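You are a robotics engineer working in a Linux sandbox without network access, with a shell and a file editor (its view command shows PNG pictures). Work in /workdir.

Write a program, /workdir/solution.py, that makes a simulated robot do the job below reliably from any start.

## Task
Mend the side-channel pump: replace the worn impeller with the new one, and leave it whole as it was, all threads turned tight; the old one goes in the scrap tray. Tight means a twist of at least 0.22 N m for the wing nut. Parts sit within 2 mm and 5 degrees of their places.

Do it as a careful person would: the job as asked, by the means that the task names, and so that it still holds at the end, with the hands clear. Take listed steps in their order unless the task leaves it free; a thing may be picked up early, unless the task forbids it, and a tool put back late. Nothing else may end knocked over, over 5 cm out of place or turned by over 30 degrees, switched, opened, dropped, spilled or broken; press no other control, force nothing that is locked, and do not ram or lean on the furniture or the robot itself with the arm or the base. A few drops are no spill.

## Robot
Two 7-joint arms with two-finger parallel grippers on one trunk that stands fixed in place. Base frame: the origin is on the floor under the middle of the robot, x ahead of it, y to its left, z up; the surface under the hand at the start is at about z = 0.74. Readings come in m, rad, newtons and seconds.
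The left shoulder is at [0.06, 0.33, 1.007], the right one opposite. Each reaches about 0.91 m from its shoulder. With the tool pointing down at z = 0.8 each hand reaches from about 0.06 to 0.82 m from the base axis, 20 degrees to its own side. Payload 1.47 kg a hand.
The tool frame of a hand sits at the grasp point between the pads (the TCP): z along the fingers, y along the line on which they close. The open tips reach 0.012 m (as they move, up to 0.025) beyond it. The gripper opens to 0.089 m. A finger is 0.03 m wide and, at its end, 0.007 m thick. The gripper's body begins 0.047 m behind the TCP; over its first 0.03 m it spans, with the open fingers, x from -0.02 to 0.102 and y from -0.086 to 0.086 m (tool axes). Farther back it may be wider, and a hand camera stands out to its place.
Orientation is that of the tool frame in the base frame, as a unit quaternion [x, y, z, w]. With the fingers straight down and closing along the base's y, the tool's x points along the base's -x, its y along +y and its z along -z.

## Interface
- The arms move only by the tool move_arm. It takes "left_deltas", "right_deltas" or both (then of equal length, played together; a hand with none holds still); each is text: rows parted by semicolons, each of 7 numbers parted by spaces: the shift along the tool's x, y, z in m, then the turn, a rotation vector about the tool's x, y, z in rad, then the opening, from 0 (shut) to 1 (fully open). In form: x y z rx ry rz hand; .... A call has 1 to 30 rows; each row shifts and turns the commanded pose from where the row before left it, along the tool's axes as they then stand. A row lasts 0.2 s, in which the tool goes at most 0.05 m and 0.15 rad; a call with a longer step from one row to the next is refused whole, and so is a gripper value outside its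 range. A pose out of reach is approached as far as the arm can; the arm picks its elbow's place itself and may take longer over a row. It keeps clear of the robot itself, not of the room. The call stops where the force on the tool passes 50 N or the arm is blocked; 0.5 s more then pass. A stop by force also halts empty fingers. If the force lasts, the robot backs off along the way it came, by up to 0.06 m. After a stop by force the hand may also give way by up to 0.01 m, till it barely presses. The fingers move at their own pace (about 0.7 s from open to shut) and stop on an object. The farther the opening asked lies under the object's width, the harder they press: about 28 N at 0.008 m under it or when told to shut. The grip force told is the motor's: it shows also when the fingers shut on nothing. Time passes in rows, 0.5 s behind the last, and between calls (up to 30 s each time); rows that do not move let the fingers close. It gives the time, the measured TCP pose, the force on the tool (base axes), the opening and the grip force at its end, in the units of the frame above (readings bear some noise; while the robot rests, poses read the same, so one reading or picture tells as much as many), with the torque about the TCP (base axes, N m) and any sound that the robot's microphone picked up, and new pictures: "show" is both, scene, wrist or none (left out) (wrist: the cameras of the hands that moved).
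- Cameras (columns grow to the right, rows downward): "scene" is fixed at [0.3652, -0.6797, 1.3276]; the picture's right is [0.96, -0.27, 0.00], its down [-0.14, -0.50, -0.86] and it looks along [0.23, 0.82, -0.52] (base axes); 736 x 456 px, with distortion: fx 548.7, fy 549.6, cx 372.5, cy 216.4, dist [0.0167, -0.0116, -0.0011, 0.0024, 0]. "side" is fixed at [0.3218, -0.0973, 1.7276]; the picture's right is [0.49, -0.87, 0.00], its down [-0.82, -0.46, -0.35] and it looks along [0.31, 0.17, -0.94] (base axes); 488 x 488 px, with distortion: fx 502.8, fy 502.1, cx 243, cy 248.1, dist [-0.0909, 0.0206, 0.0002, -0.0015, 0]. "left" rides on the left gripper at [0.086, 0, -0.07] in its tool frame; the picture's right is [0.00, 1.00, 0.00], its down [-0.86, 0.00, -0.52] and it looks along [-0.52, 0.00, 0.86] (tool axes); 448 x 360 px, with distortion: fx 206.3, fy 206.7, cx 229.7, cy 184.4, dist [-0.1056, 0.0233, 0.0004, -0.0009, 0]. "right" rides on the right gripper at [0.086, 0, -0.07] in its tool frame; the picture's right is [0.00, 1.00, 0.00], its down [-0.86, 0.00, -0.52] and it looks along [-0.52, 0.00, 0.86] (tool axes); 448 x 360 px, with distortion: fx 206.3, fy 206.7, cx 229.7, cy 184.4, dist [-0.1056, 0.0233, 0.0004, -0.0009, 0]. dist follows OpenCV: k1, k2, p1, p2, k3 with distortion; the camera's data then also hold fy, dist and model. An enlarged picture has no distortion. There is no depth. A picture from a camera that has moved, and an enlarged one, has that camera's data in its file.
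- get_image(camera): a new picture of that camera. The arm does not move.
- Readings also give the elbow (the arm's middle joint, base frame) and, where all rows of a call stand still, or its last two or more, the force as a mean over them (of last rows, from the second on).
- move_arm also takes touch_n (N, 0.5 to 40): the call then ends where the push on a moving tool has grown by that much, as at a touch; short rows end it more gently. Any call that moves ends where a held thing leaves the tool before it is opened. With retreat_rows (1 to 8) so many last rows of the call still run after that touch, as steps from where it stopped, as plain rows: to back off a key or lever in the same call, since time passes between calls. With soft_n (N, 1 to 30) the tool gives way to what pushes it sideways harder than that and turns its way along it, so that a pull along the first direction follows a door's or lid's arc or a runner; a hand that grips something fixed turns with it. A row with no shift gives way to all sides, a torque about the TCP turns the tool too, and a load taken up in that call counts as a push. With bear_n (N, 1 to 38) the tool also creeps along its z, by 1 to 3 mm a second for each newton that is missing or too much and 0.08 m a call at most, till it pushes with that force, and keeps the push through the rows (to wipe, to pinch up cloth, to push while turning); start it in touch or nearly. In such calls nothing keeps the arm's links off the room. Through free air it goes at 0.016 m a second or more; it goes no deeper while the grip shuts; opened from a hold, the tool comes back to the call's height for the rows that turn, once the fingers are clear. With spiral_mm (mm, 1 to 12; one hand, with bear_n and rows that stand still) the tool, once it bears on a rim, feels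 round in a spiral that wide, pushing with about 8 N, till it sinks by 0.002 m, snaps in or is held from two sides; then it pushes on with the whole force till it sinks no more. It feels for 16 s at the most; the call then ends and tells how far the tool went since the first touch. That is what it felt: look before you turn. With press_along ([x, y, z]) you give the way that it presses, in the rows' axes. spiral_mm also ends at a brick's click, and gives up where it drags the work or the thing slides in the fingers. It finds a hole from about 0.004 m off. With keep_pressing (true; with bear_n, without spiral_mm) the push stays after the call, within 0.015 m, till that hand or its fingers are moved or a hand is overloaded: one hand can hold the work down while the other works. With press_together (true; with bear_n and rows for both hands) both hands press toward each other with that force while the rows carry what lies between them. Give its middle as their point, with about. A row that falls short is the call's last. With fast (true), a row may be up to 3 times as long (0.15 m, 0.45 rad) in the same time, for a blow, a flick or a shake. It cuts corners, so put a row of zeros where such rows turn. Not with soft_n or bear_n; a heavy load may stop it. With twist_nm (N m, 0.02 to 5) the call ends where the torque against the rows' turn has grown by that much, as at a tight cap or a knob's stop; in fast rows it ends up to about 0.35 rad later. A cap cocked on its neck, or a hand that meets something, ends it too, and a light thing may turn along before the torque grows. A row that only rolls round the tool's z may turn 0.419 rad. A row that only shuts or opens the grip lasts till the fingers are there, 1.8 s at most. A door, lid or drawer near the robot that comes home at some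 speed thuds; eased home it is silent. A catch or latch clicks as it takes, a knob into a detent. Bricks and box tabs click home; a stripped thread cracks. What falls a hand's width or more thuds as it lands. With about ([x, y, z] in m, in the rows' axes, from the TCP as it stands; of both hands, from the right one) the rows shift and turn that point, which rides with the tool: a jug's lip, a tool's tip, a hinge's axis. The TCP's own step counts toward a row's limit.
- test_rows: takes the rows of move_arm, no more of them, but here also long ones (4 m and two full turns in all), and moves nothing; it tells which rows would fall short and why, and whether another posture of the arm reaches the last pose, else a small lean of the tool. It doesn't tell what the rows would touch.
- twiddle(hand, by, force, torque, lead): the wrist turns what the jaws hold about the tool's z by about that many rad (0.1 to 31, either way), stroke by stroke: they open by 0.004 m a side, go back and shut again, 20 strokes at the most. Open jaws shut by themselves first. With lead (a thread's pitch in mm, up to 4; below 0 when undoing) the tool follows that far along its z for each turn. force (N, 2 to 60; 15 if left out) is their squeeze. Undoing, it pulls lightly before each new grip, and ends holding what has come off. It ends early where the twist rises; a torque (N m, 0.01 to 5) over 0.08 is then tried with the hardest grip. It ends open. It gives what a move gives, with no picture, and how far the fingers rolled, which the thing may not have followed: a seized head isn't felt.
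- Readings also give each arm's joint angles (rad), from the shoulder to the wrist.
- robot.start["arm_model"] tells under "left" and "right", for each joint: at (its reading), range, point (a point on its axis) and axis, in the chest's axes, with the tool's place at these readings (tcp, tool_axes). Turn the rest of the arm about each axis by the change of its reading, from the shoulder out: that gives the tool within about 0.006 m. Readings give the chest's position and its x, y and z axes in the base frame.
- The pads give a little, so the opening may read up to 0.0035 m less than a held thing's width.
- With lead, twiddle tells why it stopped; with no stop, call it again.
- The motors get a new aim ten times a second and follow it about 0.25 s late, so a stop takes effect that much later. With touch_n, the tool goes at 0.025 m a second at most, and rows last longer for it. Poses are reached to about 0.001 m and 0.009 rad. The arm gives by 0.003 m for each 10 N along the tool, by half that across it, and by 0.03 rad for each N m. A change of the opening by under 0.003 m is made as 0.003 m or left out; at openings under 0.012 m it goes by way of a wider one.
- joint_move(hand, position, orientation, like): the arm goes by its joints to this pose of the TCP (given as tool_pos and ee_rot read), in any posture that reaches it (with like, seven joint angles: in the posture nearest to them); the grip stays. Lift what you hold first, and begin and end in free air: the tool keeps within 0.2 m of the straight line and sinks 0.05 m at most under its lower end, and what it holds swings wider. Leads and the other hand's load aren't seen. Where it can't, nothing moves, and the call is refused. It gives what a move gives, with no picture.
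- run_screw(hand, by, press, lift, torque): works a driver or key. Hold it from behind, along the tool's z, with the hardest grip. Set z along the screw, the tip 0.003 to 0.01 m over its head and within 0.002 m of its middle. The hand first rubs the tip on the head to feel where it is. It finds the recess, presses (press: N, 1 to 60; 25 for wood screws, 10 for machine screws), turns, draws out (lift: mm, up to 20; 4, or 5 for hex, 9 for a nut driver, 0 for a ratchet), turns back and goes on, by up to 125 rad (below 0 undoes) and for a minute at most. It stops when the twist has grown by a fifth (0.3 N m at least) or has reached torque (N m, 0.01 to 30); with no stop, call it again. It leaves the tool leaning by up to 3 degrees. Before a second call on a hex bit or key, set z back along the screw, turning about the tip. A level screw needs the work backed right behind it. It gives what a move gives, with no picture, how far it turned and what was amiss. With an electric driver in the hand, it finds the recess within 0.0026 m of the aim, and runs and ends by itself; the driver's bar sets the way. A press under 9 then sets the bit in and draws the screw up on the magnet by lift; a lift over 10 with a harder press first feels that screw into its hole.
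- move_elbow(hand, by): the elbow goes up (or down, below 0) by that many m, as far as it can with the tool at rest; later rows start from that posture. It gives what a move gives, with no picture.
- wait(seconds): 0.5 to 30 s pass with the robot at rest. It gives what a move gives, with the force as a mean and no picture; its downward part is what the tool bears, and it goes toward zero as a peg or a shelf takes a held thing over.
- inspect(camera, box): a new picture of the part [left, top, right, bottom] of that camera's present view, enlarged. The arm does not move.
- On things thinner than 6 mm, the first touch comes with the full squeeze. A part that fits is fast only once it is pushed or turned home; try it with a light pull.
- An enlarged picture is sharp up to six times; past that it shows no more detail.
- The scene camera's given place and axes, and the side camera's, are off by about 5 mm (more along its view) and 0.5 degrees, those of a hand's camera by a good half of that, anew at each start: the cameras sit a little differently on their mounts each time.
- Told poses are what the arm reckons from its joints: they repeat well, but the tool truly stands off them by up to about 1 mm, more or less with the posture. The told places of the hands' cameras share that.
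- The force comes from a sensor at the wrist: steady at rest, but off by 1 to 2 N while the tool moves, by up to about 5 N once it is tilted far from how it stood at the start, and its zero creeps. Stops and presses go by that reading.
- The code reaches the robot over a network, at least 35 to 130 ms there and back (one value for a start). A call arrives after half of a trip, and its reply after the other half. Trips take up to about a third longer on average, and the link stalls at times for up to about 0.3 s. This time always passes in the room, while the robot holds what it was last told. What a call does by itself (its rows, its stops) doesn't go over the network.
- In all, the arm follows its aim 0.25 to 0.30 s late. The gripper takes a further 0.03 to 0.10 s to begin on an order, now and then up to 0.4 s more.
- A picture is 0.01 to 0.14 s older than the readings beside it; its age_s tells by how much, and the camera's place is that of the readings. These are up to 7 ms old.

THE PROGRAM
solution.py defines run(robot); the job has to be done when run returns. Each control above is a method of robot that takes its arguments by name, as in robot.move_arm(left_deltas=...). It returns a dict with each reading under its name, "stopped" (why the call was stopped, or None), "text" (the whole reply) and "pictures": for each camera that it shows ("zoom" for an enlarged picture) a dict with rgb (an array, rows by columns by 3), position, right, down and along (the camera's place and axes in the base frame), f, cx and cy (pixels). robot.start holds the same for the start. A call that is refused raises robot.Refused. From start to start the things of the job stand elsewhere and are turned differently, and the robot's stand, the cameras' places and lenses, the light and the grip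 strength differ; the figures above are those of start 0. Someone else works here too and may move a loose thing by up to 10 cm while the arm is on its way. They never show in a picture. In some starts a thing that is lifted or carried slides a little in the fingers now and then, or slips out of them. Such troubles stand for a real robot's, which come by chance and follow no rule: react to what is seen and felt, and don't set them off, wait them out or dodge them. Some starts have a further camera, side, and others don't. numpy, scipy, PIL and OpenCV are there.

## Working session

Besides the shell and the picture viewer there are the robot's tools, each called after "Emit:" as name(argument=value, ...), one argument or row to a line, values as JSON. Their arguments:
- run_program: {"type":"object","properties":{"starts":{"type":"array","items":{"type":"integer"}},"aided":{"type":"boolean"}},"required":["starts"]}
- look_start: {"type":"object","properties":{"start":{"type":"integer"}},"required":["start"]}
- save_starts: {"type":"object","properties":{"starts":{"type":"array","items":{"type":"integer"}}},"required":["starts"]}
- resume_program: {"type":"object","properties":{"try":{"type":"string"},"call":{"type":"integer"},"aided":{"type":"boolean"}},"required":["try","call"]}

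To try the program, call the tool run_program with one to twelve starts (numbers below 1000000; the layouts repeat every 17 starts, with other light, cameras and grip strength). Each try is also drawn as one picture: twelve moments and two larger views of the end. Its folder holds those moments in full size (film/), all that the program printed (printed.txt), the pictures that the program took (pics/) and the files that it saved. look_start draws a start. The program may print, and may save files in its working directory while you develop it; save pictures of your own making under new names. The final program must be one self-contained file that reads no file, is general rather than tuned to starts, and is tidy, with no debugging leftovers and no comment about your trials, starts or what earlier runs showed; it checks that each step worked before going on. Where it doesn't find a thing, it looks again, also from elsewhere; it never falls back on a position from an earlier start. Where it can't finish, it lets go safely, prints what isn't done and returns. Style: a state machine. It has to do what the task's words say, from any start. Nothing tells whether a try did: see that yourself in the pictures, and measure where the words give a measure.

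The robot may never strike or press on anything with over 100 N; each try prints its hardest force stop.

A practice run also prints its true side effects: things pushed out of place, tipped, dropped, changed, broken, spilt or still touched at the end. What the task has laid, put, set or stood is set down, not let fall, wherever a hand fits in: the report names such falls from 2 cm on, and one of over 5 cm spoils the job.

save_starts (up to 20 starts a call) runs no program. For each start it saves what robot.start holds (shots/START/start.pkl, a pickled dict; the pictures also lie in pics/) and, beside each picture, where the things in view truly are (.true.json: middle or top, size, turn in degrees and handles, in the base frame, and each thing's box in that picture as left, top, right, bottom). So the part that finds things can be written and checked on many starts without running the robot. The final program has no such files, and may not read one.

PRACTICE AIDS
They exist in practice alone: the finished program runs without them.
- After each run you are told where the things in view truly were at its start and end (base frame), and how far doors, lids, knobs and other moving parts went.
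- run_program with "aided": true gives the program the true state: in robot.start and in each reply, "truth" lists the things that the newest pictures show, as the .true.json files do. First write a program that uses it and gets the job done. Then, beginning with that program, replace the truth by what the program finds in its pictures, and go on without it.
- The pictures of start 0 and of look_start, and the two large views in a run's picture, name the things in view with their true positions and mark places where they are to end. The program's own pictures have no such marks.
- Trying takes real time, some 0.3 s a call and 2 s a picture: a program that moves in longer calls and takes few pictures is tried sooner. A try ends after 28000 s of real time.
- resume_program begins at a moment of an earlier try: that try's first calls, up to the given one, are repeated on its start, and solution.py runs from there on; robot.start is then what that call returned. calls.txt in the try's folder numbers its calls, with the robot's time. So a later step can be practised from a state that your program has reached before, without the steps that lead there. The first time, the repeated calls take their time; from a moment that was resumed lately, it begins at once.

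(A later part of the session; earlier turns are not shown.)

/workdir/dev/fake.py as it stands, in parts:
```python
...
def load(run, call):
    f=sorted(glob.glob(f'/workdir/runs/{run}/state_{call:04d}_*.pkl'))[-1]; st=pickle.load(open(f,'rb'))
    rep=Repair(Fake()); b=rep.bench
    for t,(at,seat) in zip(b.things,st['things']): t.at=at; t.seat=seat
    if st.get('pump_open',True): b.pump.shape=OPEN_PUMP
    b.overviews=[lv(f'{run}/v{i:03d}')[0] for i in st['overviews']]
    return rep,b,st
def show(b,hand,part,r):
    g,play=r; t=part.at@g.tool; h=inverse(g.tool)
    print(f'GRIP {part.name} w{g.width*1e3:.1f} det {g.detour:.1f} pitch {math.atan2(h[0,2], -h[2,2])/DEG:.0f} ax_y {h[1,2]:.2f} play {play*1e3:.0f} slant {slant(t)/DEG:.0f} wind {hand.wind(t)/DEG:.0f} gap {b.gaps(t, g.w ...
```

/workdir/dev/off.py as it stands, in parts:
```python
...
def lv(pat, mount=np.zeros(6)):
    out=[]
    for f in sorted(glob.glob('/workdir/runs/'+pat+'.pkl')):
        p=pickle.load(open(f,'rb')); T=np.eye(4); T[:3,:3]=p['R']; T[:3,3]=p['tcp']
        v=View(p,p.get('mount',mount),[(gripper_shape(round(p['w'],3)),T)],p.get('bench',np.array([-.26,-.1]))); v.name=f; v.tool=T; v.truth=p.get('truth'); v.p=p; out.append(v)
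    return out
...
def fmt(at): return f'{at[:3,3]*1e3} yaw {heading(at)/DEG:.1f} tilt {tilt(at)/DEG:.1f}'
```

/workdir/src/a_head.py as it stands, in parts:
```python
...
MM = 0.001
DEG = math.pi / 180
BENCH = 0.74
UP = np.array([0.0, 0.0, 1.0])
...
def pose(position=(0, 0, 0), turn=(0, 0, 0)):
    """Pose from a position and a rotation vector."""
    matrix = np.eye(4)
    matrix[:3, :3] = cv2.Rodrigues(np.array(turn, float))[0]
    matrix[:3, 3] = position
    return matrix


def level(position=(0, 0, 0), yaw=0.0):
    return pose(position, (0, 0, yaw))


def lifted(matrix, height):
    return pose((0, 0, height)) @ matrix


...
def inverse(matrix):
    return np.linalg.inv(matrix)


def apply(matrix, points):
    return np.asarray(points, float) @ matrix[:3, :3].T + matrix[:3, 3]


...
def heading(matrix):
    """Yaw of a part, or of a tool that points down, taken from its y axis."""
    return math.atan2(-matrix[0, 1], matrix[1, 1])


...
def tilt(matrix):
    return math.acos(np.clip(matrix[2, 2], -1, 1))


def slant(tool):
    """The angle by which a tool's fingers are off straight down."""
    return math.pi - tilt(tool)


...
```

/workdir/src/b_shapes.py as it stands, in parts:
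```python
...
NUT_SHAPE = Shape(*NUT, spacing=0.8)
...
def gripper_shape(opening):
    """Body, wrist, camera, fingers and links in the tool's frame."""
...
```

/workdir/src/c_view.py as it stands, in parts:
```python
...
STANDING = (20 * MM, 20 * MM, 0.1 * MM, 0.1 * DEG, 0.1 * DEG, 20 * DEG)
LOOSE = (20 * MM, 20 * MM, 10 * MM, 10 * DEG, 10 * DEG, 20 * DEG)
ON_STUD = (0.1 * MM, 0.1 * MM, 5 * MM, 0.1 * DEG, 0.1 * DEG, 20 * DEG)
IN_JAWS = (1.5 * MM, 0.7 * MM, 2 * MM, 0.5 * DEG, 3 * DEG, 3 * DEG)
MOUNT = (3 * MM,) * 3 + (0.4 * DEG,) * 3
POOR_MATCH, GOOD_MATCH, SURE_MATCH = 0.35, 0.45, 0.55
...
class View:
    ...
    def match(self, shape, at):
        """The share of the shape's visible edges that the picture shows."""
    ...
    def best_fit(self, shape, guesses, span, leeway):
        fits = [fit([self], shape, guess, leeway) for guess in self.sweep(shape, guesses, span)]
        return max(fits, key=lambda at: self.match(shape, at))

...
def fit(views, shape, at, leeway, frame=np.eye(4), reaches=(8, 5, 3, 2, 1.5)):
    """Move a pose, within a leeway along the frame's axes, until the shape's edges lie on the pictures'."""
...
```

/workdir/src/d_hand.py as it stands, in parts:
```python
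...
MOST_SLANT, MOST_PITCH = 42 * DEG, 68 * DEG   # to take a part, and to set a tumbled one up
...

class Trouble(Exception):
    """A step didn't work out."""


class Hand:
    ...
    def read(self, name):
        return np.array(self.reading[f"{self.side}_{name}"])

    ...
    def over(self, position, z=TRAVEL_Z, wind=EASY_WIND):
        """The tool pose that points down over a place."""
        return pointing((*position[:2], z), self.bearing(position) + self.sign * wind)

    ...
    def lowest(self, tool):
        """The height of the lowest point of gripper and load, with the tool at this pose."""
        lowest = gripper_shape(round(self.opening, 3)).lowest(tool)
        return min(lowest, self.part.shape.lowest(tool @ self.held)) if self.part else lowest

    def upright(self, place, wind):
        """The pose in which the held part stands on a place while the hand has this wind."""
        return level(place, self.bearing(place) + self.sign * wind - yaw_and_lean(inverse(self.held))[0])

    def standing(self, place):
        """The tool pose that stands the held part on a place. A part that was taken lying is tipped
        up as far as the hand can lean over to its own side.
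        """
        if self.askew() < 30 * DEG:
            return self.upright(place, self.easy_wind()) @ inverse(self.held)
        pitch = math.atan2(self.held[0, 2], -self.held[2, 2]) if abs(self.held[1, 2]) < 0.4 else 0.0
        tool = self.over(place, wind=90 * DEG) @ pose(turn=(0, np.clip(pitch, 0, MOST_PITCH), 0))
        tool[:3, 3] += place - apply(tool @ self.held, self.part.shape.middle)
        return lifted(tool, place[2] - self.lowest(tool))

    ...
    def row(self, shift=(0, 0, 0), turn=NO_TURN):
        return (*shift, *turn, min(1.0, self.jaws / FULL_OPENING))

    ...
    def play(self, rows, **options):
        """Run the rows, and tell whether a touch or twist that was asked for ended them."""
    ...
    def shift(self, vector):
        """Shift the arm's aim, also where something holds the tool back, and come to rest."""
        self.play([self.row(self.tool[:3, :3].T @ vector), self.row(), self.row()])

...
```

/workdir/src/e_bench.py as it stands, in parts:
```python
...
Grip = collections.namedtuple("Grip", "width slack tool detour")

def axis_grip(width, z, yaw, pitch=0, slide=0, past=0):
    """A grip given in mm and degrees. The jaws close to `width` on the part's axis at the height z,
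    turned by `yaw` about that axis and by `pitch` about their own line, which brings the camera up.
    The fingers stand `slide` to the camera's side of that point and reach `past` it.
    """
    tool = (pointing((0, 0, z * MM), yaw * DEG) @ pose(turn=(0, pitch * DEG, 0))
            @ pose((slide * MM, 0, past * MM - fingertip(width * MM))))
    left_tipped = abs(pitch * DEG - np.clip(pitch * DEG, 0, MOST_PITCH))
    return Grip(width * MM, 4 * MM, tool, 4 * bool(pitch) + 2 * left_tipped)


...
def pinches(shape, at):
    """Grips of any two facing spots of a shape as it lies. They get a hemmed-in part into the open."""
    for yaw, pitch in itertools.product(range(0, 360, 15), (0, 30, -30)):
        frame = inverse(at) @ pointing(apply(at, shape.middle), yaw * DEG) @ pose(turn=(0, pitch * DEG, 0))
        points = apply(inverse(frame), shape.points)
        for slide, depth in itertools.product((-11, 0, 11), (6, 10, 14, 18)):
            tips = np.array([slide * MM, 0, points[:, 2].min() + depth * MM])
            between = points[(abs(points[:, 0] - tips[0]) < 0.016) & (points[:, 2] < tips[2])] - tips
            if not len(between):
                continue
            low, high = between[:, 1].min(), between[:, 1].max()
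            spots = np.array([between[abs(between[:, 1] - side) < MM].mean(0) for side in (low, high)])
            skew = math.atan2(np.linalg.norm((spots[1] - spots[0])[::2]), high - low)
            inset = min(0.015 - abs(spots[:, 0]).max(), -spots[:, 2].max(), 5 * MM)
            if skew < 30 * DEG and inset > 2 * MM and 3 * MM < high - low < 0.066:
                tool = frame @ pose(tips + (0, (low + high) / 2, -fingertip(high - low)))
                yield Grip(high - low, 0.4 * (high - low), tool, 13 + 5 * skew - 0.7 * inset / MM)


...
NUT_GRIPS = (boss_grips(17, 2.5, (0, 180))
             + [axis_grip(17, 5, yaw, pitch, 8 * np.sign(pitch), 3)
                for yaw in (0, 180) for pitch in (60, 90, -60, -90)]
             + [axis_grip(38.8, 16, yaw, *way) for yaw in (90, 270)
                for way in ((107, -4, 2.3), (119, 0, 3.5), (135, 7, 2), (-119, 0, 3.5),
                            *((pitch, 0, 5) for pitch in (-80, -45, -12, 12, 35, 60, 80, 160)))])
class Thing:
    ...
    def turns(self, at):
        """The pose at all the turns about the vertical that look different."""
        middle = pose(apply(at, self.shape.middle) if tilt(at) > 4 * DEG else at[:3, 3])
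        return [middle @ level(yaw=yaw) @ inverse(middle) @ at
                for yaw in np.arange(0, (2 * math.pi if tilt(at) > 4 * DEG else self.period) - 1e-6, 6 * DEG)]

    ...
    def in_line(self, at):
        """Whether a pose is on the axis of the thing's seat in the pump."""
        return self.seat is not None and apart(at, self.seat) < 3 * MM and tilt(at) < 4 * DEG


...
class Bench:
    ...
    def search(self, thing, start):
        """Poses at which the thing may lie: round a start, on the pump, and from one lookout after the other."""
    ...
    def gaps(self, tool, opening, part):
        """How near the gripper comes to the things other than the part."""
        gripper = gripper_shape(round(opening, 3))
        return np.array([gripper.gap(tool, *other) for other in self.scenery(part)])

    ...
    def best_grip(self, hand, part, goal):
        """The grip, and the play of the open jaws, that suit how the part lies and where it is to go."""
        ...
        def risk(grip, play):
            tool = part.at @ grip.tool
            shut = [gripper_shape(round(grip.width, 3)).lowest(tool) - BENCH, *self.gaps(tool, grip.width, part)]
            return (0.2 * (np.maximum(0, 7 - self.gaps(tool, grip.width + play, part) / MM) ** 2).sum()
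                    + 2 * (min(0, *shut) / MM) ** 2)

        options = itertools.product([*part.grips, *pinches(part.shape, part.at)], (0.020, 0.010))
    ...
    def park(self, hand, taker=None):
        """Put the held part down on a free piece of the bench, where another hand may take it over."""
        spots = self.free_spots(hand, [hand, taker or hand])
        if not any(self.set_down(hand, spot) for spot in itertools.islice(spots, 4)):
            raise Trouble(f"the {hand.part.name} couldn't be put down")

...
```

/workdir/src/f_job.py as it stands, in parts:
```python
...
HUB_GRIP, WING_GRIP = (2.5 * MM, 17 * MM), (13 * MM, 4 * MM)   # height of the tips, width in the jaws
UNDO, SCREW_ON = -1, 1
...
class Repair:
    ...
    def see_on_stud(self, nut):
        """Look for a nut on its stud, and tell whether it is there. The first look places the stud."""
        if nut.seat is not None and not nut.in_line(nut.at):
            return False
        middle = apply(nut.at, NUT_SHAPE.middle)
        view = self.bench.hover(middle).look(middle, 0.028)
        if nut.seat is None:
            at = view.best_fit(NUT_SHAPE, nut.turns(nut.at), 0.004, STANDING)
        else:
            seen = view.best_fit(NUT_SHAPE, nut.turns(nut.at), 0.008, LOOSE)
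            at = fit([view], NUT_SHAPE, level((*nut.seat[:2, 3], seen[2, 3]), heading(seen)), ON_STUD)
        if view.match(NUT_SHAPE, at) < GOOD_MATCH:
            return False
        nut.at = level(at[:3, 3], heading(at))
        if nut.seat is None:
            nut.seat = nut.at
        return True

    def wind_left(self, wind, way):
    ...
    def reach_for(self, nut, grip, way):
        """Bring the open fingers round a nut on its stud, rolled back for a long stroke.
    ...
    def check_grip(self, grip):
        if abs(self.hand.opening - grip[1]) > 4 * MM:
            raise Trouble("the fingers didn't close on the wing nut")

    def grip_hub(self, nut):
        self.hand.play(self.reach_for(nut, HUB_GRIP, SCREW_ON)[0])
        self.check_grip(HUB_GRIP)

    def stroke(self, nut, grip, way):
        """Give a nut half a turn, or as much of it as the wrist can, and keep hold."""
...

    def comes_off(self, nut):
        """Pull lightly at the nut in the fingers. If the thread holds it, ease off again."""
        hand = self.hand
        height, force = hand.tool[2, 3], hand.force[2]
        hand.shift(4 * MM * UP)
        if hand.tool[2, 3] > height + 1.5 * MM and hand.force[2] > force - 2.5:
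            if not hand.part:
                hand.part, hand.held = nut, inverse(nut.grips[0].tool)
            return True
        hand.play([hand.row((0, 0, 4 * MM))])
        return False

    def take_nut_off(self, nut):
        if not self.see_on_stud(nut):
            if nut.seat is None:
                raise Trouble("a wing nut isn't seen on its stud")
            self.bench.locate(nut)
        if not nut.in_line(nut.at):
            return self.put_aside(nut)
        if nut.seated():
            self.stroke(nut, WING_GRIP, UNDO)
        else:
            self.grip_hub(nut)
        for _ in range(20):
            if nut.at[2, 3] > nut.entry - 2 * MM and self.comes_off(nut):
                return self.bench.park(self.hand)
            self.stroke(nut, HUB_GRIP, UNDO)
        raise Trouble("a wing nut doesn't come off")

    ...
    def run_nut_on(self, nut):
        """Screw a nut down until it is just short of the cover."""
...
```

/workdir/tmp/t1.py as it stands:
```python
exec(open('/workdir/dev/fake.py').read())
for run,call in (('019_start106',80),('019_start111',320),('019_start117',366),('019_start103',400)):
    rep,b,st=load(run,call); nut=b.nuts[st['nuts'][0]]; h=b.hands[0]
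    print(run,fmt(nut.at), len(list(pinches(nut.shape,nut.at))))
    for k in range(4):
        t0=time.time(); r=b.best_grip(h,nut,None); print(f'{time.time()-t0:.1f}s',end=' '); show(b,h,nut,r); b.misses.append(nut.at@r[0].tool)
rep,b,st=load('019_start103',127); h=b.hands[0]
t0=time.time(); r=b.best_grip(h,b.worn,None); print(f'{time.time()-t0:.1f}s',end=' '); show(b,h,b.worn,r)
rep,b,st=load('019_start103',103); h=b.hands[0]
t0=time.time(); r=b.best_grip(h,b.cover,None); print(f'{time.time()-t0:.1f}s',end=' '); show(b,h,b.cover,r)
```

View /workdir/tmp/m.png

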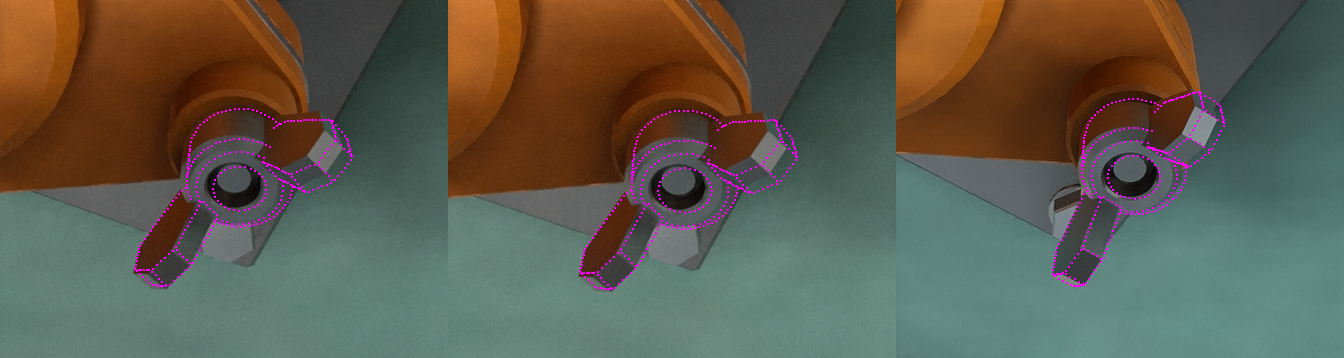

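```bash
cd /workdir && awk '/== undo_nuts call 62/,/== undo_nuts call 87/' runs/020_start106/printed.txt | cut -c1-150 | sed -E 's/ e[0-9]+ j.*\]//' ; grep -B9 -A1 "^trouble: the wing nut slipped out of the fingers$" runs/020_start113/printed.txt | cut -c1-150| sed -E 's/ e[0-9]+ j.*\]//'; grep -A14 "call 428" runs/020_start113/printed.txt | grep SIGHT | cut -c1-200;  awk '/== fit_new call 204/,/GRIP/' runs/020_start113/printed.txt | grep -E "recog|overlook|SIGHT" | cut -c1-100 | sed -E 's/ j.*//'
```

```text
== undo_nuts call 62 t=112.3 real 167
    #63 113.9 l travel<hover n5 p[719.5 188.3 876.6] u325.0 l0.2 F[-0.3  0.3  0.4] Tz-0.01 w88.3 
   view 15 #64 left see_on_stud<take_nut_off j[ 0.63  0.97 -0.8   1.07  0.65  1.34  2.25]
     match v15 NUT_SHAPE [719.5 188.4 813.1] y83.7 t0.0 = 0.45
    #65 116.0 l reach_for<grip_hub n4 p[719.7 188.7 876.5] u275.6 l0.1 F[-0.4  0.5  0.6] Tz0.0 w47.1 
    #66 117.2 l reach_for<grip_hub n3 p[720.  188.3 841. ] u275.8 l0.1 F[-0.1  0.1  0.6] Tz-0.01 w47.1 
    #67 118.6 l grip_hub<take_nut_off n2 p[719.9 188.6 840.9] u276.1 l0.1 F[0.9 0.2 1.3] Tz0.02 w16.8 
    #68 121.6 l reach_for<stroke n9 p[719.3 188.9 840.3] u95.4 l0.1 F[-0.7  0.2  0.4] Tz-0.01 w46.7 
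    #69 123.8 l stroke<take_nut_off n10 p[722.8 185.2 840.5] u149.9 l0.2 F[-1.4  3.   0.7] Tz-0.04 w16.8 STOP
trouble: a wing nut doesn't turn freely
    #70 125.0 l set_jaws<empty_hands n1 p[722.4 182.6 841.3] u150.1 l0.7 F[-0.5   0.65  0.48] Tz0.0 w46.7 
== undo_nuts call 70 t=125.0 real 184
    #71 126.6 l travel<hover n1 p[722.7 182.5 875.8] u150.1 l0.7 F[-0.2  0.   0.5] Tz0.0 w46.7 
    #72 128.6 l travel<hover n6 p[722.3 182.5 875.5] u35.2 l0.7 F[-0.1  0.   0.6] Tz0.0 w88.8 
    #73 130.1 l travel<hover n1 p[719.8 188.9 878.1] u34.7 l0.1 F[0.  0.  0.6] Tz-0.01 w88.8 
   view 16 #74 left see_on_stud<take_nut_off j[ 0.18  0.82  0.05  1.1  -0.04  1.22 -2.52]
     match v16 NUT_SHAPE [719.3 188.7 814.8] y-56.5 t0.1 = 0.82
    #75 134.4 l reach_for<grip_hub n14 p[719.9 188.3 878.1] u316.0 l0.1 F[-0.3  0.   0.4] Tz0.0 w46.5 
    #76 135.6 l reach_for<grip_hub n3 p[719.6 188.6 842.9] u315.4 l0.1 F[-0.2  0.   0.6] Tz-0.01 w46.5 
    #77 137.0 l grip_hub<take_nut_off n2 p[719.5 188.7 842.9] u315.4 l0.1 F[-1.   0.2  3.1] Tz-0.02 w16.8 
    #78 138.2 l shift<comes_off n3 p[718.9 188.9 846.1] u315.5 l0.1 F[ 1.9  -0.76 -0.88] Tz-0.01 w16.8 
    #79 139.0 l comes_off<take_nut_off n1 p[719.5 188.9 842.9] u315.4 l0.1 F[-0.5  0.1  2.7] Tz-0.01 w16.8 
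    #80 141.9 l reach_for<stroke n9 p[719.5 188.7 842.5] u135.5 l0.3 F[-0.2  0.2  0.7] Tz0.0 w46.7 
    #81 144.9 l stroke<take_nut_off n10 p[720.  187.4 843.4] u316.2 l0.3 F[ 3.6 -3.1  1.1] Tz-0.01 w16.8 
    #82 146.1 l shift<comes_off n3 p[719.  189.2 846.3] u315.9 l0.3 F[0.06 0.11 0.37] Tz-0.01 w16.8 
    #83 147.2 l travel<set_down n2 p[718.7 188.8 877.4] u315.9 l0.2 F[-0.3 -0.5  0.7] Tz-0.01 w16.8 
    #84 149.5 l travel<set_down n5 p[585.8 255.1 877.5] u315.8 l0.3 F[0.  0.  0.4] Tz-0.01 w16.8 
    #85 151.1 l set_down<park n4 p[584.6 254.7 809.4] u315.9 l0.0 F[-0.1  0.3  0.5] Tz0.0 w16.8 
    #86 153.7 l set_down<park n10 p[585.7 255.2 767.7] u315.8 l0.0 F[-0.1  0.4  1.4] Tz0.0 w16.8 STOP
    #87 155.5 l set_jaws<release n1 p[585.6 256.2 767.6] u315.7 l0.1 F[0.05 0.17 0.65] Tz0.0 w36.8 
== undo_nuts call 87 t=155.5 real 223
   view 65 #317 left close_views<sight j[ 0.3   0.26  0.08  1.98 -0.03  0.89 -0.94]
   SIGHT wing nut True [544.8 143.8 751.9] y27.1 t119.2 mid [540.7 151.9 746.9] low 740.0 [([0.524, 0.059, 0.75], -110.0, 0), ([0.541, 0.152, 0.747], 
   GRIP wing nut left w39 pitch 119 det 5.8 play 20 slant 0 wind 317 lean 0 gap 16.6
    #318 732.7 l travel<take n9 p[542.9 140.3 877.2] u317.0 l0.3 F[ 0.3 -0.3 -0.3] Tz-0.01 w58.9 
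    #319 733.5 l travel<take n1 p[537.2 156.3 877.3] u316.4 l0.2 F[ 0.3 -0.3 -0.1] Tz0.0 w58.9 
    #320 738.7 l take<bring n23 p[537.8 156.4 764.4] u316.9 l0.5 F[ 0.1 -0.1 -0.5] Tz0.0 w58.9 
    #321 739.7 l set_jaws<take n1 p[538.4 156.7 764.6] u316.8 l0.5 F[ 0.22 -0.21 -0.34] Tz0.0 w38.7 
    #322 741.1 l travel<set_down n4 p[538.4 156.3 876.8] u316.9 l0.5 F[ 0.2 -0.1 -0.6] Tz-0.01 w38.7 
      ! 323 move_arm ['heard: thud', 'stopped in row 15 (left hand): the held thing left the tool']
trouble: the wing nut slipped out of the fingers
    #324 745.6 l set_jaws<empty_hands n1 p[537.9 155.5 876.5] u112.8 l0.4 F[ 0.12 -0.18 -0.33] Tz-0.01 w46.5 
--
    #421 946.8 l travel<hover n4 p[550.2  43.8 877. ] u125.1 l0.3 F[ 0.2 -0.5 -0.2] Tz-0.01 w88.7 
    #422 947.5 l travel<hover n1 p[549.1  44.4 877.4] u125.0 l0.3 F[ 0.1 -0.2 -0.3] Tz-0.02 w88.7 
   view 85 #423 left close_views<sight j[ 0.2   0.43  0.38  1.77 -0.18  0.97 -0.84]
   SIGHT wing nut True [542.6  49.4 751.9] y54.7 t119.2 mid [550.   44.2 746.8] low 740.0 [([0.55, 0.044, 0.747], -125.0, 119), ([0.67, 0.038, 0.819],
   GRIP wing nut left w39 pitch 119 det 5.8 play 20 slant 0 wind 175 lean 0 gap 7.2
    #424 949.8 l travel<take n7 p[554.2  41.5 875.8] u174.9 l0.5 F[ 0.2 -0.4 -0.3] Tz-0.02 w58.9 
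    #425 955.0 l take<bring n23 p[553.9  41.1 765.6] u175.0 l0.4 F[ 0.2 -0.3 -0.1] Tz-0.01 w58.9 
    #426 956.1 l set_jaws<take n1 p[553.8  41.1 765.4] u175.1 l0.4 F[ 0.2  -0.27 -0.16] Tz-0.01 w38.7 
      ! 427 move_arm ['stopped in row 4 (left hand): the held thing left the tool']
trouble: the wing nut slipped out of the fingers
    #428 958.8 l set_jaws<empty_hands n1 p[553.3  42.2 876.7] u175.0 l0.3 F[ 0.3  -0.43 -0.21] Tz-0.02 w47.1 
   SIGHT wing nut False [([0.46, 0.081, 0.75], 92.0, 0), ([0.67, 0.038, 0.819], 174.0, 0)]
   SIGHT wing nut True [458.6  81.5 740. ] y91.7 t0.0 mid [458.6  81.5 750.4] low 740.0 [([0.46, 0.081, 0.75], 92.0, 0), ([0.67, 0.038, 0.819], 174.0, 0)]
     recog v33 new impeller [636.  124.8 735.6] y44.3 t2.2 = 0.00 (m 0.11)
   SIGHT new impeller False [([0.397, 0.416, 0.758], 48.0, 145)]
   view 34 #208 left overlook<search
     recog v35 new impeller [646.6 109.8 747. ] y28.6 t0.0 = 0.00 (m 0.12)
     recog v36 new impeller [732.8 101.2 747. ] y22.1 t0.0 = 0.00 (m 0.12)
     recog v37 new impeller [621.1 131.6 747. ] y11.6 t0.0 = 0.00 (m 0.12)
     recog v38 new impeller [693.  164.3 747. ] y48.6 t0.0 = 0.00 (m 0.11)
     recog v39 new impeller [665.4  54.9 747. ] y53.6 t0.0 = 0.00 (m 0.13)
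     recog v40 new impeller [768.6 -11.8 747. ] y16.5 t0.0 = 0.00 (m 0.13)
     recog v41 new impeller [618.2 103.5 747. ] y22.6 t0.0 = 0.00 (m 0.15)
     recog v42 new impeller [670.8  82.6 747. ] y33.8 t0.0 = 0.00 (m 0.13)
     recog v43 new impeller [638.2 163.7 747. ] y35.2 t0.0 = 0.00 (m 0.11)
     recog v44 new impeller [671. 147. 747.] y31.5 t0.0 = 0.00 (m 0.13)
     recog v45 new impeller [654.7  50.2 747. ] y37.6 t0.0 = 0.00 (m 0.15)
     recog v46 new impeller [670.5  50.9 747. ] y56.7 t0.0 = 0.00 (m 0.12)
   view 47 #227 left overlook<search
   view 48 #229 left overlook<search
   view 49 #231 left overlook<search
   view 50 #233 left overlook<search
     recog v51 new impeller [395.  411.1 767.6] y22.0 t172.3 = 0.38 (m 0.38)
     recog v52 new impeller [393.6 408.9 769.1] y-42.1 t144.7 = 0.75 (m 0.75)
   SIGHT new impeller True [393.7 408.8 769.3] y137.9 t144.7 mid [396.7 416.3 757.9] low 740.0 [([0.
```

```bash
cd /workdir && cat > tmp/t4.py <<'E'
exec(open('/workdir/dev/off.py').read())
import re
out=[]
for f in sorted(glob.glob('/workdir/runs/0[12]*/printed.txt')):
    run=f.split('/')[-2]
    if run<'016': continue
    L=open(f).read().split('\n')
    for i,l in enumerate(L):
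        if 'see_on_stud<tighten' in l and any('tight at' in x or 'down on' in x for x in L[i+1:i+3]):
            m=re.search(r'match v(\d+) NUT_SHAPE \[(.*?)\] y(\S+)',L[i+1])
            v=lv(f'{run}/v{int(m.group(1)):03d}')[0]; p=np.array([float(x) for x in m.group(2).split()])*MM
            at=level((*p[:2],.808),float(m.group(3))*DEG)
            g=v.best_fit(NUT_SHAPE,[at],0.008,LOOSE)
            print(run,'pinned z %.1f'%(p[2]*1e3),'loose',((g[:3,3]-at[:3,3])*1e3).round(1),'t%.1f'%(tilt(g)/DEG),'m%.2f'%v.match(NUT_SHAPE,g))
E
python tmp/t4.py
```

```text
016_start36 pinned z 807.2 loose [-1.   0.3  0.5] t0.6 m0.81
016_start36 pinned z 806.7 loose [-1.  -0.2  0. ] t0.4 m0.80
016_start63 pinned z 806.8 loose [-1.2 -0.1  0.4] t0.4 m0.85
016_start63 pinned z 807.7 loose [-0.7  0.6  0.8] t0.5 m0.81
020_start106 pinned z 807.8 loose [-0.4 -0.1  0.4] t0.0 m0.85
020_start106 pinned z 808.0 loose [ 0.4 -0.5 -0.2] t0.3 m0.82
020_start111 pinned z 807.2 loose [-0.9 -0.1  0.5] t0.1 m0.82
020_start111 pinned z 807.3 loose [-0.8 -0.2  0.4] t0.2 m0.79
020_start113 pinned z 807.5 loose [-0.5 -0.1  0.3] t0.3 m0.85
020_start113 pinned z 808.4 loose [-0.  -0.   0.5] t0.0 m0.81
020_start117 pinned z 807.6 loose [-0.8 -0.6  1.3] t0.1 m0.81
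020_start117 pinned z 807.4 loose [-0.7 -0.9  0.8] t0.2 m0.79
020_start117 pinned z 807.7 loose [-0.8 -1.   0.9] t0.0 m0.81
020_start117 pinned z 807.4 loose [-0.9 -1.1  1. ] t0.2 m0.79
020_start117 pinned z 807.3 loose [-1.  -1.3  0.9] t0.2 m0.79
020_start117 pinned z 807.1 loose [-0.9 -1.   0.8] t0.2 m0.82
```

```bash
cd /workdir && python - <<'E'
def sub(path, old, new):
    s=open(path).read(); assert s.count(old)==1, (path, s.count(old), old[:60]); open(path,'w').write(s.replace(old,new))
sub('src/c_view.py','''ON_STUD = (0.1 * MM, 0.1 * MM, 5 * MM, 0.1 * DEG, 0.1 * DEG, 20 * DEG)
''','')
sub('src/f_job.py','''        if nut.seat is None:
            at = view.best_fit(NUT_SHAPE, nut.turns(nut.at), 0.004, STANDING)
        else:
            seen = view.best_fit(NUT_SHAPE, nut.turns(nut.at), 0.008, LOOSE)
            at = fit([view], NUT_SHAPE, level((*nut.seat[:2, 3], seen[2, 3]), heading(seen)), ON_STUD)
        if view.match(NUT_SHAPE, at) < GOOD_MATCH:
            return False
        nut.at = level(at[:3, 3], heading(at))
        if nut.seat is None:
            nut.seat = nut.at
        return True
''','''        at = view.best_fit(NUT_SHAPE, nut.turns(nut.at), 0.008, STANDING if nut.seat is None else LOOSE)
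        if view.match(NUT_SHAPE, at) < GOOD_MATCH:
            return False
        if nut.seat is None:
            nut.seat = at
        nut.at = level((*nut.seat[:2, 3], at[2, 3]), heading(at)) if nut.in_line(at) else at
        return nut.in_line(at)
''')
sub('src/f_job.py','''    def grip_hub(self, nut):
        self.hand.play(self.reach_for(nut, HUB_GRIP, SCREW_ON)[0])
        self.check_grip(HUB_GRIP)

''','')
sub('src/f_job.py','''    def comes_off(self, nut):
        """Pull lightly at the nut in the fingers. If the thread holds it, ease off again."""
        hand = self.hand
        height, force = hand.tool[2, 3], hand.force[2]
        hand.shift(4 * MM * UP)
        if hand.tool[2, 3] > height + 1.5 * MM and hand.force[2] > force - 2.5:
            if not hand.part:
                hand.part, hand.held = nut, inverse(nut.grips[0].tool)
            return True
        hand.play([hand.row((0, 0, 4 * MM))])
        return False
''','''    def comes_off(self, nut):
        """Pull lightly at the nut in the fingers. If the thread holds it, ease off again."""
        hand = self.hand
        height, force = hand.tool[2, 3], min(0.5, hand.force[2])
        hand.shift(4 * MM * UP)
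        if hand.tool[2, 3] > height + 1.5 * MM and hand.force[2] > force - 2.5:
            if not hand.part:
                hand.part, hand.held = nut, inverse(nut.grips[0].tool)
            return True
        hand.play([hand.row((0, 0, 4 * MM))])
        return False

    def take_if_loose(self, nut):
        """Grip a nut that sits high on its stud, and lift it unless the thread holds it."""
        self.hand.play(self.reach_for(nut, HUB_GRIP, SCREW_ON)[0])
        self.check_grip(HUB_GRIP)
        self.comes_off(nut)
''')
sub('src/f_job.py','''            self.grip_hub(nut)
        for _ in range(20):
            if nut.at[2, 3] > nut.entry - 2 * MM and self.comes_off(nut):
                return self.bench.park(self.hand)
            self.stroke(nut, HUB_GRIP, UNDO)
''','''            self.take_if_loose(nut)
        for _ in range(20):
            if self.hand.part:
                return self.bench.park(self.hand)
            self.stroke(nut, HUB_GRIP, UNDO)
            if nut.at[2, 3] > nut.entry - 2 * MM:
                self.comes_off(nut)
''')
sub('src/f_job.py','''            self.grip_hub(nut)
            self.comes_off(nut)
''','''            self.take_if_loose(nut)
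''')
sub('src/d_hand.py','''class Trouble(Exception):''','''def tipping(held):
    """The pitch of the hand that sets a part, held so, most nearly upright, and the tilt that is left."""
    pitch = float(np.clip(math.atan2(held[0, 2], -held[2, 2]), 0, MOST_PITCH))
    return pitch, slant(pose(turn=(0, pitch, 0)) @ held)


class Trouble(Exception):''')
sub('src/d_hand.py','''        pitch = math.atan2(self.held[0, 2], -self.held[2, 2]) if abs(self.held[1, 2]) < 0.4 else 0.0
        tool = self.over(place, wind=90 * DEG) @ pose(turn=(0, np.clip(pitch, 0, MOST_PITCH), 0))
''','''        pitch, left = tipping(self.held)
        tool = self.over(place, wind=90 * DEG) @ pose(turn=(0, pitch if left < 80 * DEG else 0, 0))
''')
sub('src/e_bench.py','''def axis_grip(''','''def righting_cost(tool):
    """How little a grip helps to set a part upright."""
    return min(6.5, 6 * tipping(inverse(tool))[1])


def axis_grip(''')
sub('src/e_bench.py','''    left_tipped = abs(pitch * DEG - np.clip(pitch * DEG, 0, MOST_PITCH))
    return Grip(width * MM, 4 * MM, tool, 4 * bool(pitch) + 2 * left_tipped)
''','''    return Grip(width * MM, 4 * MM, tool, 4 + righting_cost(tool) if pitch else 0)
''')
sub('src/e_bench.py','''                yield Grip(high - low, 0.4 * (high - low), tool, 13 + 5 * skew - 0.7 * inset / MM)
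''','''                yield Grip(high - low, 0.4 * (high - low), tool, 11 + 5 * skew - 700 * inset + righting_cost(tool))
''')
sub('src/e_bench.py','(107, -4, 2.3), (119, 0, 3.5), (135, 7, 2), (-119, 0, 3.5)','(107, -4, 3.3), (119, 0, 4.5), (135, 7, 2.5), (-119, 0, 4.5)')
sub('src/e_bench.py','''            shut = [gripper_shape(round(grip.width, 3)).lowest(tool) - BENCH, *self.gaps(tool, grip.width, part)]
            return (0.2 * (np.maximum(0, 7 - self.gaps(tool, grip.width + play, part) / MM) ** 2).sum()
                    + 2 * (min(0, *shut) / MM) ** 2)
''','''            sunk = min(0, gripper_shape(round(grip.width, 3)).lowest(tool) - BENCH + 1.5 * MM,
                       *self.gaps(tool, grip.width, part))
            near = np.maximum(0, 7 * MM - self.gaps(tool, grip.width + play, part))
            return (0.2 * near @ near + 2 * sunk ** 2) / MM ** 2
''')
E
cat >> tmp/t1.py <<'E'
print()
for call,run in ((323,'020_start106'),(405,'020_start106'),(449,'020_start106'),(529,'020_start106')):
    rep,b,st=load(run,call); nut=b.nuts[st['nuts'][0]]; h=b.hands[0]
    print(run,fmt(nut.at))
    for k in range(2):
        r=b.best_grip(h,nut,None); show(b,h,nut,r); print('   left %.0f'%(tipping(inverse(r[0].tool))[1]/DEG)); b.misses.append(nut.at@r[0].tool)
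rep,b,st=load('020_start113',312); nut=b.nuts[0]; h=b.hands[0]
nut.at=level((.53,.15,0),.4)@pose(turn=(119.2*DEG,0,0)); nut.at=lifted(nut.at,BENCH-nut.shape.lowest(nut.at))
for k in range(3):
    r=b.best_grip(h,nut,None); show(b,h,nut,r); b.misses.append(nut.at@r[0].tool)
print([round(tipping(inverse(g.tool))[1]/DEG) for g in NUT_GRIPS], apply(nut.at,np.array([(19.4,2,17.8),(19.4,-2,17.8),(19,2,11.8)])*MM)[:,2]*1e3)
E
python tmp/t1.py | cut -c1-150
```

```text
019_start106 [616.06 180.68 751.94] yaw 126.8 tilt 119.0 142
1.1s GRIP wing nut w33.3 det 16.6 pitch 125 ax_y 0.53 play 20 slant 0 wind 90 gap 7.6 shut 8.4 low 741.3 [-0.19 11.44 18.86]
1.0s GRIP wing nut w33.3 det 16.6 pitch -125 ax_y -0.53 play 20 slant 0 wind 270 gap 7.6 shut 8.4 low 741.3 [-0.19 11.44 18.86]
1.1s GRIP wing nut w18.6 det 16.0 pitch 102 ax_y 0.69 play 20 slant 30 wind 106 gap 8.0 shut 8.4 low 744.8 [ 3.98 -2.91 27.05]
0.9s GRIP wing nut w17.6 det 15.7 pitch -146 ax_y 0.81 play 20 slant 0 wind 165 gap 13.9 shut 15.0 low 741.3 [-7.26  9.43 19.39]
019_start111 [523.86  34.31 748.37] yaw 117.5 tilt 86.3 176
1.1s GRIP wing nut w31.1 det 16.2 pitch 84 ax_y 0.80 play 20 slant 0 wind 32 gap 4.6 shut 1.1 low 740.5 [ 0.    2.17 16.08]
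2.2s GRIP wing nut w36.2 det 13.7 pitch 86 ax_y -0.37 play 20 slant 0 wind 316 gap 4.0 shut -1.0 low 740.5 [-4.56 10.17 15.71]
3.4s GRIP wing nut w31.1 det 17.0 pitch -84 ax_y -0.80 play 20 slant 0 wind 212 gap 4.6 shut 1.1 low 740.5 [ 0.    2.17 16.08]
3.4s GRIP wing nut w31.1 det 16.2 pitch 84 ax_y 0.80 play 20 slant 0 wind 32 gap 4.6 shut 1.1 low 740.5 [ 0.    2.17 16.08]
019_start117 [558.25 111.43 762.56] yaw 123.3 tilt 142.9 150
3.8s GRIP wing nut w31.0 det 16.0 pitch 166 ax_y -0.57 play 10 slant 0 wind 25 gap -0.7 shut -1.1 low 749.6 [ 0.   -2.67 19.98]
4.0s GRIP wing nut w31.0 det 16.0 pitch -166 ax_y 0.57 play 10 slant 0 wind 205 gap -0.7 shut -1.1 low 749.6 [ 0.   -2.67 19.98]
3.7s GRIP wing nut w31.0 det 16.0 pitch 166 ax_y -0.57 play 10 slant 0 wind 25 gap -0.7 shut -1.1 low 749.6 [ 0.   -2.67 19.98]
3.6s GRIP wing nut w28.8 det 16.3 pitch 113 ax_y -0.11 play 20 slant 30 wind 86 gap -0.7 shut -2.4 low 748.3 [ -2.38 -13.96  23.  ]
019_start103 [524.07  45.46 740.02] yaw -34.2 tilt 0.0 208
0.2s GRIP wing nut w17.0 det 0.0 pitch -0 ax_y -0.00 play 20 slant 0 wind 177 gap 20.0 shut 20.0 low 742.5 [-0.   0.  17.1]
0.2s GRIP wing nut w38.8 det 4.0 pitch 12 ax_y -0.00 play 20 slant 12 wind 87 gap 15.7 shut 17.7 low 748.0 [ 2.22  3.27 24.19]
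0.2s GRIP wing nut w38.8 det 4.0 pitch 12 ax_y -0.00 play 20 slant 12 wind 268 gap 20.0 shut 20.0 low 748.0 [-2.23 -3.27 24.19]
0.2s GRIP wing nut w38.8 det 4.0 pitch 35 ax_y -0.00 play 20 slant 35 wind 86 gap 5.7 shut 8.3 low 743.3 [ 6.13  9.02 21.17]
0.5s GRIP worn impeller w24.0 det 0.0 pitch -0 ax_y 0.00 play 20 slant 0 wind 34 gap 4.0 shut 2.5 low 786.5 [ 0.    0.   26.92]
0.3s GRIP cover w36.0 det 0.0 pitch -0 ax_y 0.00 play 20 slant 0 wind 34 gap 10.7 shut 8.1 low 810.5 [ 0.    0.   26.76]

020_start106 [569.14 352.78 740.  ] yaw -179.0 tilt 0.0
GRIP wing nut w17.0 det 0.0 pitch -0 ax_y 0.00 play 20 slant 0 wind 178 gap 20.0 shut 20.0 low 742.5 [ 0.   0.  17.1]
   left 0
GRIP wing nut w38.8 det 4.0 pitch 12 ax_y -0.00 play 20 slant 12 wind 88 gap 20.0 shut 20.0 low 748.0 [-0.07  3.95 24.19]
   left 0
020_start106 [595.32 269.24 748.43] yaw 168.4 tilt 89.2
GRIP wing nut w37.7 det 12.1 pitch 89 ax_y 0.38 play 20 slant 0 wind 21 gap 20.0 shut 20.0 low 739.0 [-0.48  1.79 14.52]
   left 30
GRIP wing nut w37.6 det 12.1 pitch 89 ax_y -0.39 play 20 slant 0 wind 337 gap 20.0 shut 20.0 low 739.0 [-0.94 -1.62 14.53]
   left 31
020_start106 [580.61 201.77 748.43] yaw 58.5 tilt 88.3
GRIP wing nut w38.8 det 10.6 pitch 88 ax_y 0.14 play 20 slant 0 wind 268 gap 19.1 shut 19.1 low 739.1 [ 0.77 -0.21 14.39]
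   left 22
GRIP wing nut w38.8 det 10.8 pitch 58 ax_y 0.14 play 20 slant 30 wind 267 gap 8.6 shut 12.4 low 738.4 [ 3.44  9.78 17.91]
   left 8
020_start106 [591.02 215.74 748.71] yaw -45.6 tilt 91.8
GRIP wing nut w38.8 det 11.1 pitch 92 ax_y 0.18 play 20 slant 0 wind 326 gap 12.4 shut 16.2 low 739.1 [-7.08  8.47 14.74]
   left 26
GRIP wing nut w38.8 det 10.5 pitch 62 ax_y -0.08 play 20 slant 30 wind 311 gap 13.8 shut 19.0 low 739.5 [-6.05  9.46 19.44]
   left 4
GRIP wing nut w38.8 det 8.1 pitch 107 ax_y 0.00 play 20 slant 12 wind 135 gap 14.4 shut 14.4 low 738.6 [ 2.09 -4.93 18.35]
GRIP wing nut w38.8 det 10.5 pitch -119 ax_y 0.00 play 20 slant 0 wind 315 gap 18.9 shut 20.0 low 739.6 [ 1.93 -4.57 16.78]
GRIP wing nut w38.8 det 10.5 pitch 135 ax_y -0.00 play 20 slant 16 wind 135 gap 18.4 shut 20.0 low 739.5 [ 2.25 -5.31 19.87]
[0, 0, 0, 0, 12, 12, 0, 0, 24, 24, 0, 22, 60, 90, 0, 22, 60, 90, 39, 51, 67, 119, 80, 45, 12, 0, 0, 0, 12, 92, 39, 51, 67, 119, 80, 45, 12, 0, 0, 0, 1
```

```bash
cd /workdir && python - <<'E'
def sub(path, old, new):
    s=open(path).read(); assert s.count(old)==1, (path, s.count(old), old[:60]); open(path,'w').write(s.replace(old,new))
sub('src/f_job.py','''        if view.match(NUT_SHAPE, at) < GOOD_MATCH:
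            return False
        if nut.seat is None:
            nut.seat = at
        nut.at = level((*nut.seat[:2, 3], at[2, 3]), heading(at)) if nut.in_line(at) else at
        return nut.in_line(at)
''','''        if view.match(NUT_SHAPE, at) < GOOD_MATCH:
            return False
        if nut.seat is None:
            nut.seat = at
        if nut.in_line(at):
            nut.at = level((*nut.seat[:2, 3], at[2, 3]), heading(at))
        return nut.in_line(at)
''')
sub('src/f_job.py','''        if not self.see_on_stud(nut):
            raise Trouble("a wing nut isn't seen on its stud")
        for _ in range(8):''','''        if not self.see_on_stud(nut):
            self.run_nut_on(nut)
        for _ in range(8):''')
E
for r in runs/0{16,19,20}_*; do echo "$r $(grep -E "MOUNT" $r/printed.txt | sed -E 's/.*\] y/pump y/') | $(grep "SHAFT_SHAPE" $r/printed.txt | tail -1| sed -E 's/.*\] y/shaft y/') | $(grep -E "SIGHT new impeller True.* (769|770|771)\.[0-9]?\] y.* t[0-3]\." $r/printed.txt | tail -1 | sed -E 's/.*\] y/new y/; s/mid.*\[\(//')"; done; grep -B14 -A12 "IN HAND True new" runs/020_start106/printed.txt | cut -c1-140 | sed -E 's/ e[0-9]+ j.*\]//' | tail -22
```

```text
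runs/016_start18 pump y0.1 t0.0 |  | 
runs/016_start36 pump y-0.2 t0.0 | shaft y-0.4 t0.0 = 0.86 | 
runs/016_start63 pump y0.4 t0.0 | shaft y0.4 t0.0 = 0.84 | 
runs/019_start103 pump y-0.1 t0.0 | shaft y59.8 t0.0 = 0.83 | new y0.9 t0.2 [0.67, 0.05, 0.784], 151.0, 0)]
runs/019_start106 pump y0.0 t0.0 |  | 
runs/019_start111 pump y-0.1 t0.0 | shaft y-0.2 t0.0 = 0.81 | new y-0.7 t0.4 [0.62, 0.1, 0.784], 89.0, 0)]
runs/019_start113 pump y0.2 t0.0 |  | 
runs/019_start117 pump y-0.3 t0.0 | shaft y-0.1 t0.0 = 0.86 | new y120.2 t0.3 [0.62, 0.15, 0.784], -29.0, 0)]
runs/019_start118 pump y-0.4 t0.0 |  | 
runs/020_start106 pump y-0.3 t0.0 | shaft y-0.1 t0.0 = 0.84 | new y56.5 t0.4 [0.72, 0.25, 0.784], -33.0, 0)]
runs/020_start111 pump y-0.3 t0.0 | shaft y-0.4 t0.0 = 0.87 | new y61.0 t0.4 [0.62, 0.1, 0.784], 151.0, 0)]
runs/020_start113 pump y-0.1 t0.0 | shaft y-0.1 t0.0 = 0.82 | new y-119.7 t0.3 [0.67, 0.1, 0.784], 150.0, 0)]
runs/020_start117 pump y0.1 t0.0 | shaft y59.5 t0.0 = 0.84 | new y-0.5 t0.3 [0.62, 0.15, 0.784], -90.0, 0)]
    #216 399.9 l travel<take n1 p[639.1 121.  877.2] u30.6 l0.0 F[0.  0.4 0.3] Tz0.0 w43.9 
    #217 404.4 l take<bring n20 p[638.9 120.5 781.4] u30.1 l0.0 F[-0.1  0.5  0.7] Tz0.0 w43.9 
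    #218 405.6 l set_jaws<take n1 p[638.9 120.7 781.5] u30.2 l0.1 F[-0.17  0.45  0.82] Tz0.01 w23.7 
    #219 408.6 l lift_off<take n12 p[639.1 120.9 838.9] u30.2 l0.0 F[ 0.3  0.7 -1.9] Tz-0.02 w23.7 
    #220 409.6 l travel<insert n2 p[638.9 121.2 876.4] u30.2 l0.0 F[-0.3  0.7 -1.7] Tz-0.01 w23.7 
    #221 411.5 l travel<insert n6 p[719.1 251.2 877. ] u46.5 l0.3 F[-0.4  0.9 -2. ] Tz-0.01 w23.7 
   view 37 #222 left measure_in_hand<_inhand j[-0.01  0.77  0.2   1.2  -0.14  1.18 -2.26]
     match v37 IMPELLER_SHAPE [718.9 252.2 835.7] y60.0 t0.5 = 0.76
     match v37 IMPELLER_SHAPE [718.9 252.2 835.7] y60.0 t0.5 = 0.76
     IN HAND True new impeller [-0.39  1.11 41.25] askew 0.3
    #223 412.9 l settle<line_up n2 p[720.8 250.1 837.4] u46.5 l0.6 F[-0.2  0.2 -1.6] Tz0.01 w23.7 
    #224 413.7 l settle<line_up n1 p[719.7 249.4 837.5] u46.6 l0.6 F[-0.4  0.4 -1.4] Tz-0.01 w23.7 
    #225 414.5 l settle<line_up n1 p[720.6 249.9 836.7] u46.6 l0.3 F[-0.2  0.5 -1.5] Tz-0.01 w23.7 
    #226 415.2 l settle<line_up n1 p[720.6 249.9 837.1] u46.6 l0.1 F[-0.2  0.4 -1.6] Tz0.0 w23.7 
    #227 416.1 l settle<line_up n1 p[719.7 249.4 838.3] u46.7 l0.5 F[-0.7  0.  -0.8] Tz0.01 w23.7 
    #228 419.1 l lower<insert n11 p[720.  250.4 811.8] u46.6 l0.4 F[ 0.5  1.7 -0.8] Tz0.0 w23.2 STOP
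    #229 420.1 l set_jaws<release n1 p[719.4 250.  811.7] u46.7 l0.4 F[-0.26  0.79  0.43] Tz0.0 w42.8 
    #230 421.2 l travel<hover n2 p[719.8 249.1 877. ] u46.8 l0.4 F[-0.1 -0.2  0.1] Tz0.0 w42.8 
    #231 422.1 l travel<hover n2 p[719.5 251.6 876.2] u35.0 l0.3 F[-0.1  0.6  0.6] Tz0.0 w88.8 
   view 38 #232 left close_views<sight j[-0.03  0.78  0.24  1.19 -0.19  1.19 -2.44]
     recog v38 new impeller [720.1 250.8 769.5] y116.5 t0.4 = 0.71 (m 0.71)
   SIGHT new impeller True [720.1 250.8 769.5] y56.5 t0.4 mid [720.  250.8 783.5] low 769.3 [([0.72, 0.25, 0.784], -33.0, 0)]
```

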